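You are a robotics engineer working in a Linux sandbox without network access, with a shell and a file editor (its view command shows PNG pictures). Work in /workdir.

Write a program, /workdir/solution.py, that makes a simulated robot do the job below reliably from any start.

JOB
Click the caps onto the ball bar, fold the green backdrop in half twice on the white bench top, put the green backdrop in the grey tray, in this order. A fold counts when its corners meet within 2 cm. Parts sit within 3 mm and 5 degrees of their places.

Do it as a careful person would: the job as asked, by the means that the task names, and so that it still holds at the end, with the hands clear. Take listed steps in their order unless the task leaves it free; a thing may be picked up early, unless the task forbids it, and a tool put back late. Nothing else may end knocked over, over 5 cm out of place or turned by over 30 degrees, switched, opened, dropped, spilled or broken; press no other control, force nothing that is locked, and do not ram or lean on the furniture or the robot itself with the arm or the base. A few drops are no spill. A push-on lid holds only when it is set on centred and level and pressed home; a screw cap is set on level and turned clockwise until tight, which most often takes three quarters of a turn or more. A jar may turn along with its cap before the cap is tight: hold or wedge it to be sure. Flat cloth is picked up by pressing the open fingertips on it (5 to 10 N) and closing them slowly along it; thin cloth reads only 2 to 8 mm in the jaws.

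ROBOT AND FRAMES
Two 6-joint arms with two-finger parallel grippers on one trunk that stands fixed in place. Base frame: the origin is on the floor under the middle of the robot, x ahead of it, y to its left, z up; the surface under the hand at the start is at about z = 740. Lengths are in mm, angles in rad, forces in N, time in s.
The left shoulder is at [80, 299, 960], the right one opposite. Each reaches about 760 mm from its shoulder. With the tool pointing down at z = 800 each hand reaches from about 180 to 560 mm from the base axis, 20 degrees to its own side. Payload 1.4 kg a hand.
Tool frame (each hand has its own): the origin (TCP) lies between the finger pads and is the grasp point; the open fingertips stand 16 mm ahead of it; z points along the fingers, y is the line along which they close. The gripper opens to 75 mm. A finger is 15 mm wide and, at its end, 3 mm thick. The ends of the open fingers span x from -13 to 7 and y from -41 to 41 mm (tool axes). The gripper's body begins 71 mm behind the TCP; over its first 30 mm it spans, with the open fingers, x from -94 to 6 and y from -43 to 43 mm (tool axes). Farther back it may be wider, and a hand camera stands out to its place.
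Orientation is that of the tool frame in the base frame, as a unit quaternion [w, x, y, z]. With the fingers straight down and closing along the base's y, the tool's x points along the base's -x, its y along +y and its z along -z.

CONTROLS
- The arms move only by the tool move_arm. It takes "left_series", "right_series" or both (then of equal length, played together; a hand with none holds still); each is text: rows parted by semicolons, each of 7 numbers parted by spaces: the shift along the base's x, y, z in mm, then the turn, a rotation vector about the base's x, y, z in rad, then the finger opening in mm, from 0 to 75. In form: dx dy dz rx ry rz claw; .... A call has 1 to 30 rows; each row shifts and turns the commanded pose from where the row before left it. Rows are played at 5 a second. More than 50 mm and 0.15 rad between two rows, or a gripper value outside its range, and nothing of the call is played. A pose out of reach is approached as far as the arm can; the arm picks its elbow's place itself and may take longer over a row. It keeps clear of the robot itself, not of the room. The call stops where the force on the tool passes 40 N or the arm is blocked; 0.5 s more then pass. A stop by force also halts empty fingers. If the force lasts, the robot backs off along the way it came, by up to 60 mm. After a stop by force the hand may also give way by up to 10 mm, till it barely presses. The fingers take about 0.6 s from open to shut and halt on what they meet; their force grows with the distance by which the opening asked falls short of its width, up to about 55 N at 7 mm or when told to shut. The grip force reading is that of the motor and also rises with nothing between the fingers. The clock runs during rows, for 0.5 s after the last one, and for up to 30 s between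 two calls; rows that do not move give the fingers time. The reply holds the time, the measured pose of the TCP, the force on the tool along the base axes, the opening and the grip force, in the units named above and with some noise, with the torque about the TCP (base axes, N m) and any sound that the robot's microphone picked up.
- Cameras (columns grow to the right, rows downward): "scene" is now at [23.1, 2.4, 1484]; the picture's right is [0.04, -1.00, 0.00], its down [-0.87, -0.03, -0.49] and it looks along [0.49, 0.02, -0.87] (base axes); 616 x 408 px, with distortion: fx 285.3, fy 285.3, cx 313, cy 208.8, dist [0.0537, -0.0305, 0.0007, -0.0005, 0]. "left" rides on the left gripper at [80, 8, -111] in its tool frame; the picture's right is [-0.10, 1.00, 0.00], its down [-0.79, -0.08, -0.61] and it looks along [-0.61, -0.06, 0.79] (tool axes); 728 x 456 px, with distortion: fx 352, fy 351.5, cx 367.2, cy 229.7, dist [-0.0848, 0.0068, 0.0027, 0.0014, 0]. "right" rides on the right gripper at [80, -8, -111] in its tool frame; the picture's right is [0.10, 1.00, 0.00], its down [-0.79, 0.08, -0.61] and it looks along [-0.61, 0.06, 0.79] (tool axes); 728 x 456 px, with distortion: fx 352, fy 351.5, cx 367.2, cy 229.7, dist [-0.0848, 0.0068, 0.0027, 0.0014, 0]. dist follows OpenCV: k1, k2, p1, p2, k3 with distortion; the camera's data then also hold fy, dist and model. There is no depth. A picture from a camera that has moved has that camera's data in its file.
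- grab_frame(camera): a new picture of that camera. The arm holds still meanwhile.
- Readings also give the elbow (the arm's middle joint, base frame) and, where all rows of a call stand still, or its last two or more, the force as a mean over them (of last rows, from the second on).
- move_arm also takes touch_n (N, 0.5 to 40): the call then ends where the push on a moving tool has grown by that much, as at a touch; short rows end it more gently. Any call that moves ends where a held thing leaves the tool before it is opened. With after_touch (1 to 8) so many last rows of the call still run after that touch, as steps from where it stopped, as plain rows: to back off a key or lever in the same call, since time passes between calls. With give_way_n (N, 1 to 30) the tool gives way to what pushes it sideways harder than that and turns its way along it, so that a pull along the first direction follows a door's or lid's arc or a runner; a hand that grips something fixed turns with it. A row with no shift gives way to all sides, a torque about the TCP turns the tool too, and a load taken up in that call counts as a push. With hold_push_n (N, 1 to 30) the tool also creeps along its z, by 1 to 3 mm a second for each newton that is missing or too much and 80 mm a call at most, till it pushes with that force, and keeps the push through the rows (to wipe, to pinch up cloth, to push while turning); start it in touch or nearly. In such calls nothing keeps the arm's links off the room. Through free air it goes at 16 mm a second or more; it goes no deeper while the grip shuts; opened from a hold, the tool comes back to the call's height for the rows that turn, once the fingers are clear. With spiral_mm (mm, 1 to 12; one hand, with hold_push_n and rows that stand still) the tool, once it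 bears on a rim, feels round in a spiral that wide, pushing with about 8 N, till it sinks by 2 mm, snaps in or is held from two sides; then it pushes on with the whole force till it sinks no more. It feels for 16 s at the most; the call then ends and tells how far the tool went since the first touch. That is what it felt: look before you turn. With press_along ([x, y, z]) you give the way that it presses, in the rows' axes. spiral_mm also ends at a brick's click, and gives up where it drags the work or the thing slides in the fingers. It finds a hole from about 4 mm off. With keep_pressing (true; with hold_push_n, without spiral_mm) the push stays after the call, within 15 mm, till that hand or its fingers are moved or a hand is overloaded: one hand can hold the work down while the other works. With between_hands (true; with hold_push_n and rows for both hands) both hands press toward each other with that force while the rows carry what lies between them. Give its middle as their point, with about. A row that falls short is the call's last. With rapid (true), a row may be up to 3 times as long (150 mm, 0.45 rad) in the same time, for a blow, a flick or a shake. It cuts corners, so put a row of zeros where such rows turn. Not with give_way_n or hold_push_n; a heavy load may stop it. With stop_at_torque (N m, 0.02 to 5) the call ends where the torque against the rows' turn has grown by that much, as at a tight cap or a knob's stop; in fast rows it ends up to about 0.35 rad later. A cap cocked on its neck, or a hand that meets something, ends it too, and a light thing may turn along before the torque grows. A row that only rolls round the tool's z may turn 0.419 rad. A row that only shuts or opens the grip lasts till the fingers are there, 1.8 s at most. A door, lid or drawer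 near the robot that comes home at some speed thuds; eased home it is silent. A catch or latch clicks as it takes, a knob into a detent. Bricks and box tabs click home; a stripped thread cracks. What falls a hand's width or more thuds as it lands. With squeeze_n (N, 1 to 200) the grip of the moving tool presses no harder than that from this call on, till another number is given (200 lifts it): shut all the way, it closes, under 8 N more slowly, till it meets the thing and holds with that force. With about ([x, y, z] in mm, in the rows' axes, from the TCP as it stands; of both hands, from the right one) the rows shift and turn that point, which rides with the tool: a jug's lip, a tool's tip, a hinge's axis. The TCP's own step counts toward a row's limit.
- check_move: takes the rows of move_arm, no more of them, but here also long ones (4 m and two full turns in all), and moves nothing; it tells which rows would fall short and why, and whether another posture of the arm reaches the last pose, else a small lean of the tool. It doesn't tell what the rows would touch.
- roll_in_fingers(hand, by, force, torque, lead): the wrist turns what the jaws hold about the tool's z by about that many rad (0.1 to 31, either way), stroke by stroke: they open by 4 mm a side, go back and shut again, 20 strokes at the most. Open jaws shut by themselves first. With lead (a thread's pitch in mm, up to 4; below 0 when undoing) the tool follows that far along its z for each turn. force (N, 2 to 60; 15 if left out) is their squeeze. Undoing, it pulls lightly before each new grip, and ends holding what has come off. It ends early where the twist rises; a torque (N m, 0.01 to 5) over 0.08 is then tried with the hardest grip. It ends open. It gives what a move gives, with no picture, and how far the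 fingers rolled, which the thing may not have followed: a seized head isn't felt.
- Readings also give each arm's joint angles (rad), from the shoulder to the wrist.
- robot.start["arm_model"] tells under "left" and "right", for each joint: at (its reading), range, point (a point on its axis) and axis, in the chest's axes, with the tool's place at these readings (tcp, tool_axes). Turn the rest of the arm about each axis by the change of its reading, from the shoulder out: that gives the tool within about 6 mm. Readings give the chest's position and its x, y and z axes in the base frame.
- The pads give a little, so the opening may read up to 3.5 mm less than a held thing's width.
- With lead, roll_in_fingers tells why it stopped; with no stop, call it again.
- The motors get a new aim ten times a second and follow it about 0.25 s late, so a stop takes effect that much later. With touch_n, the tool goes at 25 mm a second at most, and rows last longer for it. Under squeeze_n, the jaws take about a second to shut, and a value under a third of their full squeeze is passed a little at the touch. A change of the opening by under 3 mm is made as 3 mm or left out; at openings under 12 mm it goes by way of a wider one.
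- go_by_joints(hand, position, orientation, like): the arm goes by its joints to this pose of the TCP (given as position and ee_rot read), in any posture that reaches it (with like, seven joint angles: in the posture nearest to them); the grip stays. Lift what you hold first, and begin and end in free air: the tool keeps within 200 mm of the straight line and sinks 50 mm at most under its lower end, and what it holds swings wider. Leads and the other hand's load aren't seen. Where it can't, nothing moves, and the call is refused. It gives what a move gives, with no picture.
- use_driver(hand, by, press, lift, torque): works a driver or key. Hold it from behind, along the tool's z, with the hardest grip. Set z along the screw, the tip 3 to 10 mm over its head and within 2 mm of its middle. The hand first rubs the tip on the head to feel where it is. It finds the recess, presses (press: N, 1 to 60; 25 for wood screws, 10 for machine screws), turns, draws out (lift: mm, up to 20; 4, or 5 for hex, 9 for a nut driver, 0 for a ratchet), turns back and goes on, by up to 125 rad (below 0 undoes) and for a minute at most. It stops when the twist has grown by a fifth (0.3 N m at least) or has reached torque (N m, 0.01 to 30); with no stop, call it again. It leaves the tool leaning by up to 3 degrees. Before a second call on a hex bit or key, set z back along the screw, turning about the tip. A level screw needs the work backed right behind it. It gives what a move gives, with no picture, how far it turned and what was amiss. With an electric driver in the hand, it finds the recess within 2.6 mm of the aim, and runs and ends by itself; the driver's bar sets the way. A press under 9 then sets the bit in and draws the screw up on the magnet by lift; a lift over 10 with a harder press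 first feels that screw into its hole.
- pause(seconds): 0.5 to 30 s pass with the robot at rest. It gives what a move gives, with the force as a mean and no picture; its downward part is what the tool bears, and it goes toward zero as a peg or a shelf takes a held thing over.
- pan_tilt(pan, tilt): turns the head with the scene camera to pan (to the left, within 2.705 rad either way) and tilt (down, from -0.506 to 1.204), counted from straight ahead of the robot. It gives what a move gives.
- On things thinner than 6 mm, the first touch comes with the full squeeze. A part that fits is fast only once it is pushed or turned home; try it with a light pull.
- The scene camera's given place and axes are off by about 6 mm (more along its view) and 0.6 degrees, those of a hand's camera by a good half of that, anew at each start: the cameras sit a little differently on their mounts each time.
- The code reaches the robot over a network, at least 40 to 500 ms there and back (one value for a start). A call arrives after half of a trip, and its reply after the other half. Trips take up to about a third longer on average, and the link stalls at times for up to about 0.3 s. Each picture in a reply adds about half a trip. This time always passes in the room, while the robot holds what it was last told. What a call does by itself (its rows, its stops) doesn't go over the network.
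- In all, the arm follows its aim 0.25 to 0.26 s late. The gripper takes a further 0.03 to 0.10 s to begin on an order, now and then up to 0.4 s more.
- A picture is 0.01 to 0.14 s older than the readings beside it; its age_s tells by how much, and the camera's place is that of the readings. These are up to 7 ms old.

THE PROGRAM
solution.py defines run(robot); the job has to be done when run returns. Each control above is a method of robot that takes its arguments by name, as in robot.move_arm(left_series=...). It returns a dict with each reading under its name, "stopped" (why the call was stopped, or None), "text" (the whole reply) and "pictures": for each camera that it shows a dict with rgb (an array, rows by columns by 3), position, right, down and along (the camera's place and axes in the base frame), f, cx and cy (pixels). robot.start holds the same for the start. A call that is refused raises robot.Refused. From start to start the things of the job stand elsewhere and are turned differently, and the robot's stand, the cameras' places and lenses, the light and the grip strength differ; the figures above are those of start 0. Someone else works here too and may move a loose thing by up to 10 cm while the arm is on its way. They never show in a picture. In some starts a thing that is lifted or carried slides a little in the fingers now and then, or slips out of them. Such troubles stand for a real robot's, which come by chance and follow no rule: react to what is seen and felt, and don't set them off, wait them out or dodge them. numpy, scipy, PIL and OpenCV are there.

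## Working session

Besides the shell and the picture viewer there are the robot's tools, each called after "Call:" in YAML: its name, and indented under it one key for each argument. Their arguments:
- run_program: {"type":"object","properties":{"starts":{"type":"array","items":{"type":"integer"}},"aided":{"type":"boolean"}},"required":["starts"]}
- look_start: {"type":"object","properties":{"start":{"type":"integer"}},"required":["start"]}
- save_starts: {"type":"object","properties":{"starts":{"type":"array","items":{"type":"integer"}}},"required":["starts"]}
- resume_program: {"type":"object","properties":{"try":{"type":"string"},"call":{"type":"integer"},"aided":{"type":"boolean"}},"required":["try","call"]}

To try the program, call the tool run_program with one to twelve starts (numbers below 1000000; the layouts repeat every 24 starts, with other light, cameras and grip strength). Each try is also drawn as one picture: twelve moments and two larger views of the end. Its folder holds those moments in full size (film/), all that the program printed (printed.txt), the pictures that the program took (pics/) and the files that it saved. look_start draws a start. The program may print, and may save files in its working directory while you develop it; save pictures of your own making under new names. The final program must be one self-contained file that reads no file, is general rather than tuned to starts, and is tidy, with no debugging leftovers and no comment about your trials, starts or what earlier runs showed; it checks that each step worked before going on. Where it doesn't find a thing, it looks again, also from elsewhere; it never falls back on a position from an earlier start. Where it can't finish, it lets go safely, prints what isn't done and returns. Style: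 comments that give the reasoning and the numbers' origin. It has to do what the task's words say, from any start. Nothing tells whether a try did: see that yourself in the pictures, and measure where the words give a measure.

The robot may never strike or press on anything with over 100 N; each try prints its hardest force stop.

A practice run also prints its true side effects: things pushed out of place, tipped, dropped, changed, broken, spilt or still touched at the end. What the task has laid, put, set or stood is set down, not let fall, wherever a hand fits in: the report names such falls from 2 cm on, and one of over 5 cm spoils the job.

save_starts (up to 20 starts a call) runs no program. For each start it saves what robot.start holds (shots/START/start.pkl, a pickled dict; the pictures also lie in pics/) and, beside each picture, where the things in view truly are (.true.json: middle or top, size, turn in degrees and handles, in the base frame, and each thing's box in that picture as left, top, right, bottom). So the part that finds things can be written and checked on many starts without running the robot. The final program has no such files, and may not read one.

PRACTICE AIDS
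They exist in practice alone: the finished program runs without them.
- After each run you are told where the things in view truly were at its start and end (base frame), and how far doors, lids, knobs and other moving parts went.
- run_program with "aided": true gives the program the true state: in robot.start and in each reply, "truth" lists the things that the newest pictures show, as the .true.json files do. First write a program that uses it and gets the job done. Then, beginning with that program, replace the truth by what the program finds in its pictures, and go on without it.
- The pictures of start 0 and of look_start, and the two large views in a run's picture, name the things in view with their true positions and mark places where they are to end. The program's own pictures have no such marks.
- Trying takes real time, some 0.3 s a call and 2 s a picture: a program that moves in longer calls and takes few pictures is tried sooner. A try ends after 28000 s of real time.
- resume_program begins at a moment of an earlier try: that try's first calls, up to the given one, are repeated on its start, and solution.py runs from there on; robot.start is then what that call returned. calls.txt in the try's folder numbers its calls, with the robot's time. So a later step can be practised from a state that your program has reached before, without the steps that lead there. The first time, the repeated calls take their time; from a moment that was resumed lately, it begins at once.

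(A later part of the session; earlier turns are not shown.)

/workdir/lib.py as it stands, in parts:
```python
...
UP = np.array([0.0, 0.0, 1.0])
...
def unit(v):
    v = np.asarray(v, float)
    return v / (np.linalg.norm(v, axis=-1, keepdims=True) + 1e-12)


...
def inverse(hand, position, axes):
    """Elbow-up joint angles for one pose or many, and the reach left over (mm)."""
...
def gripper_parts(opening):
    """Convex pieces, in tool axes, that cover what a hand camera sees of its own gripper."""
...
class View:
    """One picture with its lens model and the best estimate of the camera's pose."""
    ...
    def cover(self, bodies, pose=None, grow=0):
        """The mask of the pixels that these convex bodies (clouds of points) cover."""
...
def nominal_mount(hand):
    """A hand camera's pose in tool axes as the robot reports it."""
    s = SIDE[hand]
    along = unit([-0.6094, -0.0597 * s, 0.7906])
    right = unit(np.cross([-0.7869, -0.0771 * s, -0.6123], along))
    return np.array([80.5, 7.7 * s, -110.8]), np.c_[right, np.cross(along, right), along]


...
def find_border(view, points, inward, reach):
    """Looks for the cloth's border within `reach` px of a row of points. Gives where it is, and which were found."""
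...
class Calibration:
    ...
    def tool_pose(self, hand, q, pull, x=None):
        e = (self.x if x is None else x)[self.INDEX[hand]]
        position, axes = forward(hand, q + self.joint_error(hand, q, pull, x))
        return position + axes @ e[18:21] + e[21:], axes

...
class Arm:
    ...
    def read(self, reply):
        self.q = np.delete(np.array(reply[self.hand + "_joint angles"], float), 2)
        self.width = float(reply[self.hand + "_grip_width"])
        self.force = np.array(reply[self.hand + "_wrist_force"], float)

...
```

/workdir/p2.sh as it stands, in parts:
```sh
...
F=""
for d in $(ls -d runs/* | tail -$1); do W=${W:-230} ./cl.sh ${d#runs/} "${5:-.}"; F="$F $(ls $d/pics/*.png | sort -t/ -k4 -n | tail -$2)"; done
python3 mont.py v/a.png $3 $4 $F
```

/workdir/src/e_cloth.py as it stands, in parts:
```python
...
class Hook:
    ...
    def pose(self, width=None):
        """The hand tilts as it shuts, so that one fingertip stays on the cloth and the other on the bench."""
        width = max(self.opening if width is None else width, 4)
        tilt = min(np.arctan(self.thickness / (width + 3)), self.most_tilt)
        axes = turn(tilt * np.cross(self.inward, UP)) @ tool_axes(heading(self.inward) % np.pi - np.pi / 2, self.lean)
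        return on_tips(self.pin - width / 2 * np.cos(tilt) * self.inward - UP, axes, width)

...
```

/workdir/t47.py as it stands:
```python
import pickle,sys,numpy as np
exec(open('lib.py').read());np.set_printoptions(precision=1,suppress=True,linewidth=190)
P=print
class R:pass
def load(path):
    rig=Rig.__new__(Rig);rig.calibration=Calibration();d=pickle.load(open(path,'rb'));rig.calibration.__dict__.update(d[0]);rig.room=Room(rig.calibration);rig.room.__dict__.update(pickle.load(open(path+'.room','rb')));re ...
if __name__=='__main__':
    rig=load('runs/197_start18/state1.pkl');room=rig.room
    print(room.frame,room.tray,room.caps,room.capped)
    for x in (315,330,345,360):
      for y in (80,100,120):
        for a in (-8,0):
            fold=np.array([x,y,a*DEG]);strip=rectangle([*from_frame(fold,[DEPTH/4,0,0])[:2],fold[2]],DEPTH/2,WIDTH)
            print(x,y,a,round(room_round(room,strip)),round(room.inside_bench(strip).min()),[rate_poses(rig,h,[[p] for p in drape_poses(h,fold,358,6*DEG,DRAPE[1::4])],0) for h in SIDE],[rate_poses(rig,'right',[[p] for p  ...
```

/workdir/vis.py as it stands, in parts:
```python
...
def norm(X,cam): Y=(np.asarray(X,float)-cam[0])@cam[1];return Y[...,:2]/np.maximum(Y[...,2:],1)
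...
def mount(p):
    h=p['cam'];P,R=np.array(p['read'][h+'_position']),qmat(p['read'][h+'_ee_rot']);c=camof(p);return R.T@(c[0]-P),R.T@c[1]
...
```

View /workdir/v/a.png

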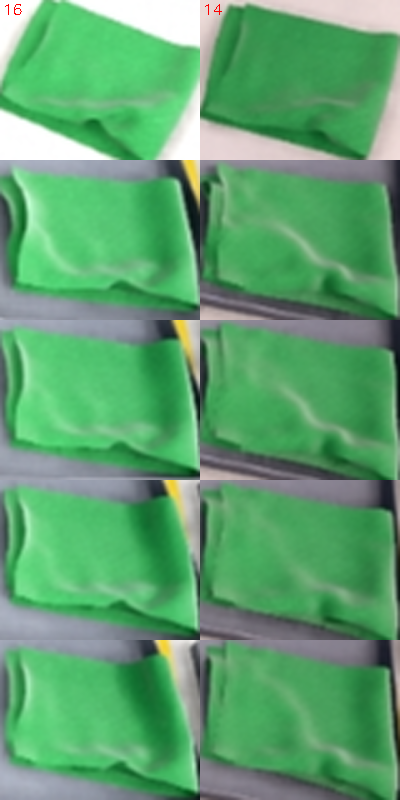

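```bash
cd /workdir
cat src/b_vision.py | grep -nE "^def |^class |    def " | cut -c1-150; grep -n "def fit_outline" -A42 src/b_vision.py; cat runs/197_start16/calls.txt | sed -n 228,250p | cut -c1-70
```

```text
25:def gripper_parts(opening):
37:def grown(mask, pixels):
42:class View:
45:    def __init__(self, camera, picture):
63:    def flat(self, points, pose=None):
69:    def distort(self, flat):
79:    def pixels(self, points, pose=None):
82:    def on_plane(self, pixels, z):
92:    def sample(image, pixels, outside):
98:    def sees(self, points):
101:    def cover(self, bodies, pose=None, grow=0):
110:    def outline(self, body, pose=None, gap=4, whole=False):
133:    def find_edges(self, kind, pixels, normals, reach, hidden):
150:def robust_step(misfit, x, prior, step, scale, noise=1.5):
164:def nudged(pose, x):
172:def nominal_mount(hand):
180:def fit_mount(view):
199:        def misfit(y):
217:def cap_body(centre, axis):
223:def bar_bodies(bar, eye, capped):
240:def search_bar(view, poses):
258:def find_bar(view):
271:def match_cap(view, caps, reach):
290:def fit_cap(view, cap, ways, spread):
309:        def misfit(y):
317:def fit_resting_cap(view, cap):
322:def find_cap(view, near, reach):
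335:def end_brightness(view, cap):
359:def raised(points, z=CLOTH_Z):
364:def rectangle(frame, depth, width):
368:def frame_of(corners):
374:def size_of(corners):
380:def find_cloth(view, on_bench, z=CLOTH_Z):
399:def fit_line(points, scale):
409:def find_border(view, points, inward, reach):
420:def crossing(first, second):
425:def find_corner(view, corners, k, doubt, span=70.0):
445:def fit_outline(view, corners, doubt, z=CLOTH_Z + 2):
468:def lies_at(view, corners, margin=10):
481:def tray_body(tray):
486:def find_tray(view, near):
503:        def misfit(y):
517:class Calibration:
532:    def __init__(self):
544:    def bar(self):
548:    def cloth(self):
551:    def set_landmark(self, name, value, spread):
557:    def loosen(self, name, spread):
562:    def joint_error(self, hand, q, pull, x=None):
566:    def tool_pose(self, hand, q, pull, x=None):
571:    def motor_angles(self, hand, pose, pull=0.0):
577:    def camera_pose(self, view, x=None):
586:    def local_problem(self, view, landmark):
591:        def local(values):
603:    def absorb(self, link, prior, step, information):
610:    def see_bar(self, view, capped=(), unsure=()):
621:        def edges(x, reach):
672:            def misfit(y):
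684:    def see_cloth(self, view):
690:        def pixels(x):
705:        def misfit(x):
445:def fit_outline(view, corners, doubt, z=CLOTH_Z + 2):
446-    """Moves each side of an outline to the cloth's border within `doubt` mm of it.
447-
448-    Gives the new corners and the set of the sides that were seen.
449-    """
450-    for reach in (doubt, 8):
451-        lines, seen = [], set()
452-        for k in range(4):
453-            start, end = raised(corners[[k, (k + 1) % 4]], z)
454-            way = unit(end - start)
455-            pixel_size = np.linalg.norm((start + end) / 2 - view.pose[0]) / view.focal[0]
456-            points = np.linspace(start + 8 * way, end - 8 * way, int(np.linalg.norm(end - start) / 4))
457-            found, good = find_border(view, points, np.cross(UP, way), max(reach / pixel_size, 3))
458-            lines.append((start[:2], way[:2]))
459-            if good.sum() >= 14:
460-                middle, along, share = fit_line(found, 2 + 0.5 * pixel_size)
461-                if share > 0.6 and abs(along @ way[:2]) > 0.94:
462-                    lines[k] = middle, along
463-                    seen.add(k)
464-        corners = raised([crossing(lines[k - 1], lines[k]) for k in range(4)])
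465-    return corners, seen
466-
467-
468-def lies_at(view, corners, margin=10):
469-    """Whether, as far as a view shows, there is cloth just inside each side of an outline and none just outside."""
470-    for k in range(4):
471-        start, end = corners[[k, (k + 1) % 4]]
472-        points, inward = np.linspace(start, end, 24)[2:-2], margin * np.cross(UP, unit(end - start))
473-        for sign in (1, -1):
474-            spots = points + sign * inward
475-            shown = view.sees(spots) & (view.sample(view.field["dark"], view.pixels(spots), 0) < -0.25)
476-            if np.sum(shown & (view.sample(view.green, view.pixels(spots), False) != (sign > 0))) > max(3, 0.4 * shown.sum()):
477-                return False
478-    return True
479-
480-
481-def tray_body(tray):
482-    """The tray's outer shape; its corners are rounded."""
483-    return from_frame(tray, np.vstack([grid((-a, a), (-b, b), (BENCH_Z, TRAY_RIM)) for a, b in TRAY_HALF - 7 * np.eye(2)]))
484-
485-
486-def find_tray(view, near):
487-    """The tray's pose (x, y, heading) within 160 mm of a point, as a dark outline on the bench; or None."""
228 382.0 s check_move
229 385.2 s move_arm
230 385.3 s grab_frame
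231 387.6 s move_arm
232 388.7 s move_arm
233 389.7 s move_arm
234 390.7 s move_arm
235 392.6 s move_arm
236 392.7 s grab_frame
237 395.6 s move_arm
238 397.0 s move_arm
239 397.1 s grab_frame
240 399.8 s move_arm
241 399.9 s grab_frame
242 406.3 s move_arm
243 406.4 s grab_frame
244 407.5 s move_arm
245 409.3 s move_arm
246 411.6 s move_arm
247 411.7 s check_move
248 416.2 s move_arm
249 416.3 s grab_frame
250 416.7 s check_move
```

```bash
cd /workdir && sed -n 42,100p src/b_vision.py; sed -n 399,420p src/b_vision.py; cat > t48.py <<'E'
import glob,re,json,cv2
from t47 import *
files=[];out=[]
for d in sorted(glob.glob('runs/195_*')+glob.glob('runs/197_*')):
    L=open(d+'/log.txt').read().splitlines()
    sv=[l for l in L if l.startswith('survey')];k=[i for i,l in enumerate(sv) if l.split()[2]=='1']
    if not k or k[-1]+1>=len(sv):continue
    t=float(sv[k[-1]].split()[1]);calls=[l.split() for l in open(d+'/calls.txt')]
    pics=[p for p in sorted(glob.glob(d+'/pics/*_right.png'))]
    n0=[int(c[0]) for c in calls if float(c[1])>=t-.06][0]
    g=[int(c[0]) for c in calls if int(c[0])>n0 and c[3]=='grab_frame']
    print(d,n0,g[:4],[p.split('/')[-1][:3] for p in pics][-9:])
E
python3 t48.py | tail -3
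```

```text
class View:
    """One picture with its lens model and the best estimate of the camera's pose."""

    def __init__(self, camera, picture):
        self.camera = camera
        self.rgb = np.asarray(picture["rgb"])
        self.focal = np.array([picture["f"], picture.get("fy", picture["f"])], float)
        self.centre = np.array([picture["cx"], picture["cy"]], float)
        self.dist = np.array(picture.get("dist", np.zeros(5)), float)
        u, _, v = np.linalg.svd(np.array([picture[k] for k in ("right", "down", "along")], float).T)
        self.read_pose = (np.array(picture["position"], float), u @ v)
        self.pose = self.read_pose
        self.hidden = np.zeros(self.rgb.shape[:2], bool)
        r, g, b = cv2.split(cv2.GaussianBlur(self.rgb.astype(np.float32) / 255, (0, 0), 0.8))
        # Each field is high inside the kind of thing it is named for.
        self.field = {"red": r - np.maximum(g, b), "green": g - np.maximum(r, b),
                      "dark": -np.maximum(r, np.maximum(g, b)), "white": np.minimum(r, np.minimum(g, b))}
        # Ratios do not change with the light; the 0.1 keeps grain in black things out.
        self.red = self.field["red"] > 0.3 * (r + 0.1)
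        self.green = self.field["green"] > 0.14 * (g + 0.1)

    def flat(self, points, pose=None):
        """Undistorted image coordinates (x / z, y / z) of points in space."""
        position, axes = self.pose if pose is None else pose
        local = (points - position) @ axes
        return local[..., :2] / np.maximum(local[..., 2:], 1.0)

    def distort(self, flat):
        k1, k2, p1, p2, k3 = self.dist
        x, y = np.moveaxis(flat, -1, 0)
        r = np.minimum(x * x + y * y, 2.0)  # the polynomial folds back outside the picture
        gain = 1 + r * (k1 + r * (k2 + r * k3))
        skew = np.minimum(1, 2.0 / (x * x + y * y + 1e-9))
        bent = np.stack([x * gain + skew * (2 * p1 * x * y + p2 * (3 * x * x + y * y)),
                         y * gain + skew * (2 * p2 * x * y + p1 * (x * x + 3 * y * y))], -1)
        return np.clip(bent * self.focal + self.centre, -5000, 5000)

    def pixels(self, points, pose=None):
        return self.distort(self.flat(points, pose))

    def on_plane(self, pixels, z):
        """Where the rays through these pixels meet the level z."""
        pixels = np.asarray(pixels, float)
        flat = (pixels - self.centre) / self.focal
        for _ in range(8):
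            flat = flat + (pixels - self.distort(flat)) / self.focal
        ray = np.concatenate([flat, np.ones_like(flat[..., :1])], -1) @ self.pose[1].T
        return self.pose[0] + ray * (z - self.pose[0][2]) / np.minimum(ray[..., 2:], -0.02)

    @staticmethod
    def sample(image, pixels, outside):
        """The image's values at the nearest pixels."""
        x, y = np.moveaxis(np.rint(pixels).astype(int), -1, 0)
        inside = (x >= 0) & (y >= 0) & (x < image.shape[1]) & (y < image.shape[0])
        return np.where(inside, image[y * inside, x * inside], outside)

    def sees(self, points):
        return ~self.sample(self.hidden, self.pixels(points), True)

def fit_line(points, scale):
    """A robust line through 2D points: a point on it, its direction and the share that fits."""
    middle, along = np.median(points, 0), unit(np.median(points[len(points) // 2:], 0) - np.median(points[:len(points) // 2], 0))
    for width in (3 * scale, scale, scale):
        weight = 1 / (1 + ((points - middle) @ [-along[1], along[0]] / width) ** 2)
        middle = weight @ points / weight.sum()
        along = np.linalg.svd((points - middle) * np.sqrt(weight)[:, None], full_matrices=False)[2][0]
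    return middle, along, np.mean(np.abs((points - middle) @ [-along[1], along[0]]) < scale)


def find_border(view, points, inward, reach):
    """Looks for the cloth's border within `reach` px of a row of points. Gives where it is, and which were found."""
    pixels = view.pixels(points)
    normals = unit(view.pixels(points + np.cross(inward, UP)) - pixels)[:, ::-1] * [1, -1]
    normals *= -np.sign(((view.pixels(points + inward) - pixels) * normals).sum(1))[:, None]
    found, strength = view.find_edges("green", pixels, normals, reach, view.hidden)
    good = (strength > 0.035) & view.sample(view.green, found - 3 * normals, False) \
        & (view.sample(view.field["white"], found + 3 * normals, 0) > 0.2)  # bench or tray, not an arm, beyond it
    return view.on_plane(found[good], points[0, 2])[:, :2], good


def crossing(first, second):
runs/197_start19 380 [381, 384, 406, 409] ['415', '424', '446', '450', '452', '454', '499', '506', '508']
runs/197_start2 316 [317, 320, 332, 335] ['343', '360', '372', '375', '377', '380', '425', '432', '434']
runs/197_start9 291 [292, 295, 301, 304] ['314', '331', '337', '340', '342', '344', '390', '397', '399']
```

```bash
cd /workdir && cat > t48.py <<'E'
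import glob,re,json,cv2,os
from t47 import *
def getview(f):
    j=json.load(open(f[:-4]+'.json'));j['rgb']=cv2.imread(f)[...,::-1];return View('right',j)
ims=[]
for d in sorted(glob.glob('runs/195_*')+glob.glob('runs/197_*')):
    L=open(d+'/log.txt').read().splitlines()
    sv=[l for l in L if l.startswith('survey')];k=[i for i,l in enumerate(sv) if l.split()[2]=='1']
    if not k or k[-1]+1>=len(sv) or sv[k[-1]+1].split()[2]!='2':continue
    k=k[-1]
    ps=sorted(glob.glob(d+'/pics/*.png'),key=lambda f:int(os.path.basename(f).split('_')[0]))
    # the survey pictures are scene pictures taken with both arms at home
    calls=[l.split() for l in open(d+'/calls.txt')];gr=[c for c in calls if c[3]=='grab_frame']
    ps=ps[-len(gr):];t=float(sv[k].split()[1]);i=[n for n,c in enumerate(gr) if float(c[1])>=t-.06][0]
    rs=[p for p in ps[i+1:] if 'right' in p]
    rig=load(d+f'/state{k}.pkl');v=getview(rs[1]);m=rig.calibration.mount['right']
    o,f=nominal_mount('right');ax=v.read_pose[1]@f.T;q=inverse('right',v.read_pose[0]-ax@o,ax)[0];pose=rig.calibration.tool_pose('right',q,0.)
    A=pose[1];tip=np.array([0,0,741.])-16*A[:,2];v.pose=(tip+A@m[0],A@m[1])
    u=unit(A[:,1]*[1,1,0]);w=np.cross(u,UP)
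    pts=np.array([[0,0,743.]])+np.linspace(-30,60,60)[:,None]*w-17*u
    v.hidden=v.cover(gripper_parts(50),m,4)
    fo,g=find_border(v,pts,u,30)
    a,b=fo@w[:2],fo@u[:2];c=np.polyfit(a,b,1) if len(a)>3 else [0,0]
    tr=[l for l in L if l.strip().startswith('true0') and 'MAX' in l][0];C=eval(re.search(r'(\[\[.*\]\]) MAX',tr)[1])
    hk=[l for l in L if 'hooked' in l][-1]
    print(d[5:],len(a),'bite %.1f'%(25-c[1]),'slope %.2f'%c[0],'lag',C[1][1]-C[0][1],C,re.search(r'L\d+',hk)[0],re.search(r'miss\S+ w\S+',hk)[0])
    ims.append(np.hstack([cv2.imread(r)[130:400,200:560] for r in rs[1:3]]));cv2.putText(ims[-1],d[5:]+f' lag{C[1][1]-C[0][1]}',(2,14),0,.6,(0,0,255),2)
ims+=[ims[0]*0]*(-len(ims)%3)
cv2.imwrite('v/a.png',cv2.resize(np.vstack([np.hstack(ims[i:i+3]) for i in range(0,len(ims),3)]),None,fx=.7,fy=.7))
E
python3 t48.py
```

```text
195_start0 60 bite 42.1 slope -0.01 lag 11 [[-5, 2, 10], [-4, 13, 5], [-1, -3, 2]] L0 miss-0.8 w3.1
195_start10 60 bite 42.4 slope -0.01 lag 12 [[-1, -1, 8], [-2, 11, 5], [-1, -4, 2]] L0 miss-0.3 w3.2
195_start11 60 bite 42.4 slope -0.02 lag 14 [[-3, -5, 9], [-9, 9, 6], [1, -6, 2]] L0 miss0.7 w3.2
195_start2 60 bite 41.3 slope -0.01 lag 16 [[4, -11, 8], [0, 5, 6], [2, -6, 2]] L8 miss-0.5 w4.0
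195_start5 60 bite 42.2 slope 0.00 lag 11 [[-4, -8, 7], [-5, 3, 6], [0, -3, 2]] L0 miss0.7 w2.8
195_start6 60 bite 42.9 slope -0.02 lag 12 [[6, -1, 10], [4, 11, 7], [0, -3, 2]] L0 miss0.6 w3.5
195_start7 60 bite 40.8 slope -0.02 lag 8 [[-3, -3, 8], [-4, 5, 6], [0, -2, 2]] L0 miss-0.8 w5.3Traceback (most recent call last):
  File "/workdir/t48.py", line 16, in <module>
    rig=load(d+f'/state{k}.pkl');v=getview(rs[1]);m=rig.calibration.mount['right']
  File "/workdir/t47.py", line 6, in load
    rig=Rig.__new__(Rig);rig.calibration=Calibration();d=pickle.load(open(path,'rb'));rig.calibration.__dict__.update(d[0]);rig.room=Room(rig.calibration);rig.room.__dict__.update(pickle.load(open(path+'.room','rb')));return rig
                                                                     ~~~~^^^^^^^^^^^
FileNotFoundError: [Errno 2] No such file or directory: 'runs/197_start12/state11.pkl'
```

View /workdir/v/a.png

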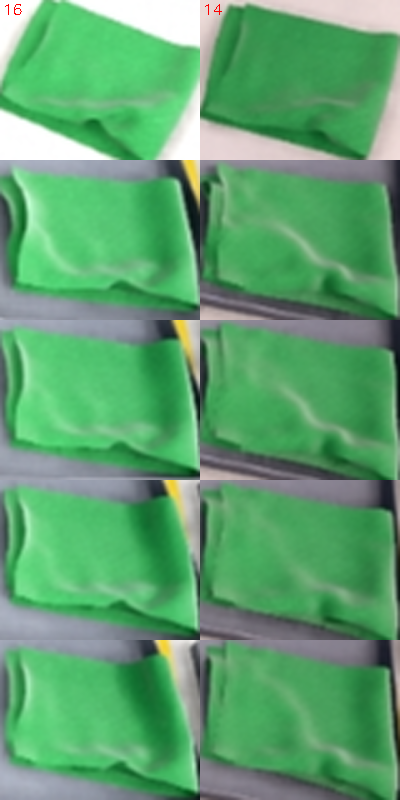

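```bash
cd /workdir && sed -i "s/sv=\[l for l in L if l.startswith('survey')\]/sv=[l for l in L if l.startswith('survey') and 'set(' not in l and '{' not in l]/" t48.py && python3 t48.py | tail -8
```

```text
197_start12 60 bite 43.0 slope -0.02 lag 14 [[-1, -6, 8], [2, 8, 7], [-2, -5, 2]] L0 miss-0.7 w3.4
197_start14 60 bite 43.3 slope 0.00 lag 20 [[-1, -11, 12], [-2, 9, 5], [-1, -5, 2]] L4 miss0.2 w3.2
197_start16 60 bite 44.0 slope -0.01 lag 20 [[1, -13, 9], [4, 7, 5], [-2, -4, 2]] L0 miss0.5 w3.1
197_start17 60 bite 43.2 slope 0.00 lag 15 [[4, -3, 9], [3, 12, 6], [0, -4, 2]] L4 miss-0.2 w3.4
197_start18 46 bite 41.4 slope 0.10 lag 20 [[-9, -13, 25], [-2, 7, 7], [25, -1, 1]] L4 miss-1.2 w2.9
197_start19 60 bite 41.6 slope -0.02 lag 26 [[31, -20, 7], [28, 6, 0], [25, -18, 0]] L0 miss-0.4 w3.1
197_start2 60 bite 41.6 slope -0.01 lag 12 [[6, -11, 8], [3, 1, 6], [0, -2, 2]] L12 miss0.4 w3.0
197_start9 60 bite 44.3 slope 0.03 lag 13 [[25, -11, 23], [29, 2, 1], [25, -11, 0]] L0 miss1.2 w3.0
```

View /workdir/v/a.png

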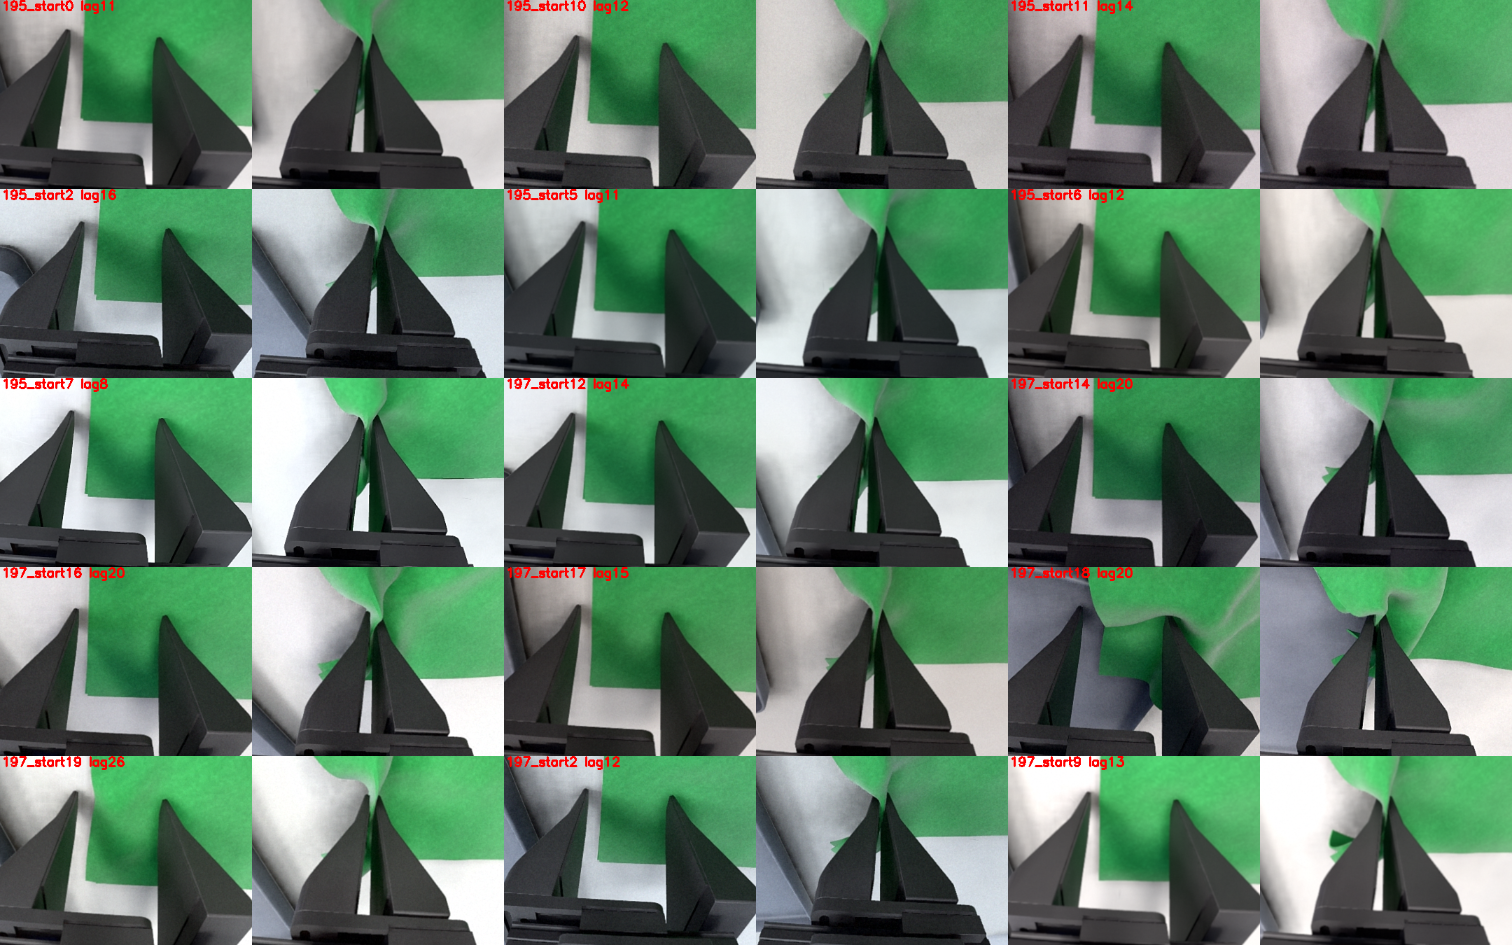

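```bash
cd /workdir && cp -r src src_bak_1215 && cat x70.py && grep -h "true0" runs/195_*/log.txt runs/197_*/log.txt | grep -v MAX | python3 -c "
import sys,re,numpy as np
for l in sys.stdin:
    m=re.search(r'(\[\[.*?\]\])',l);C=np.array(eval(m[1]));print(len(C),round(np.linalg.norm(C[0]-C[1])),end='; ')
"; cat tab.py; sed -n 355,380p src/b_vision.py
```

```text
def run(robot):
    rig=Rig(robot);get_bearings(rig)
    fold_and_stow(rig,set())
4 379; 2 389; 4 379; 2 389; 4 379; 4 380; 2 387; 4 380; 2 387; 4 380; 2 389; 4 380; 2 389; 4 379; 2 389; 4 379; 4 381; 2 387; 4 380; 2 389; 4 379; 4 381; 2 390; 4 379; 2 388; 4 380; 2 389; 4 380; 4 377; 2 377; 4 379; 2 387; 4 380; 2 388; 4 379; 4 383; 2 387; import json,pickle,numpy as np
for s in range(24):
    th={}
    for c in ['scene','left','right']:
        for t in json.load(open(f'shots/{s}/pics/000_{c}.true.json'))['things']:
            th[(t['name'],tuple(t.get('centre',t.get('top'))))]=t
    st=pickle.load(open(f'shots/{s}/start.pkl','rb'))
    print('==',s,st['left_position'],st['right_position'],st['head pan, tilt'],st['chest position'])
    for (n,p),t in sorted(th.items()):
        if n=='tray':continue
        print('  ',n,p,t.get('size'),t.get('yaw'),t.get('tilt'),t.get('own_corners',''),t.get('top_z',''))
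NEAR, RIGHT, FAR, LEFT = range(4)
TRAY_HALF, TRAY_FLOOR, TRAY_RIM = np.array([145.0, 125.0]), BENCH_Z + 4, BENCH_Z + 25


def raised(points, z=CLOTH_Z):
    points = np.asarray(points, float)[..., :2]
    return np.concatenate([points, np.full_like(points[..., :1], z)], -1)


def rectangle(frame, depth, width):
    return from_frame(frame, [[x * depth / 2, y * width / 2, CLOTH_Z] for x, y in ((-1, 1), (-1, -1), (1, -1), (1, 1))])


def frame_of(corners):
    """The frame at an outline's middle that heads away from the robot."""
    across = corners[0] + corners[3] - corners[1] - corners[2]
    return np.r_[corners.mean(0)[:2], heading(across) - np.pi / 2]


def size_of(corners):
    """An outline's depth (near to far) and width (left to right)."""
    sides = np.linalg.norm(corners - np.roll(corners, -1, 0), axis=1)
    return np.array([sides[RIGHT] + sides[LEFT], sides[NEAR] + sides[FAR]]) / 2


def find_cloth(view, on_bench, z=CLOTH_Z):
```

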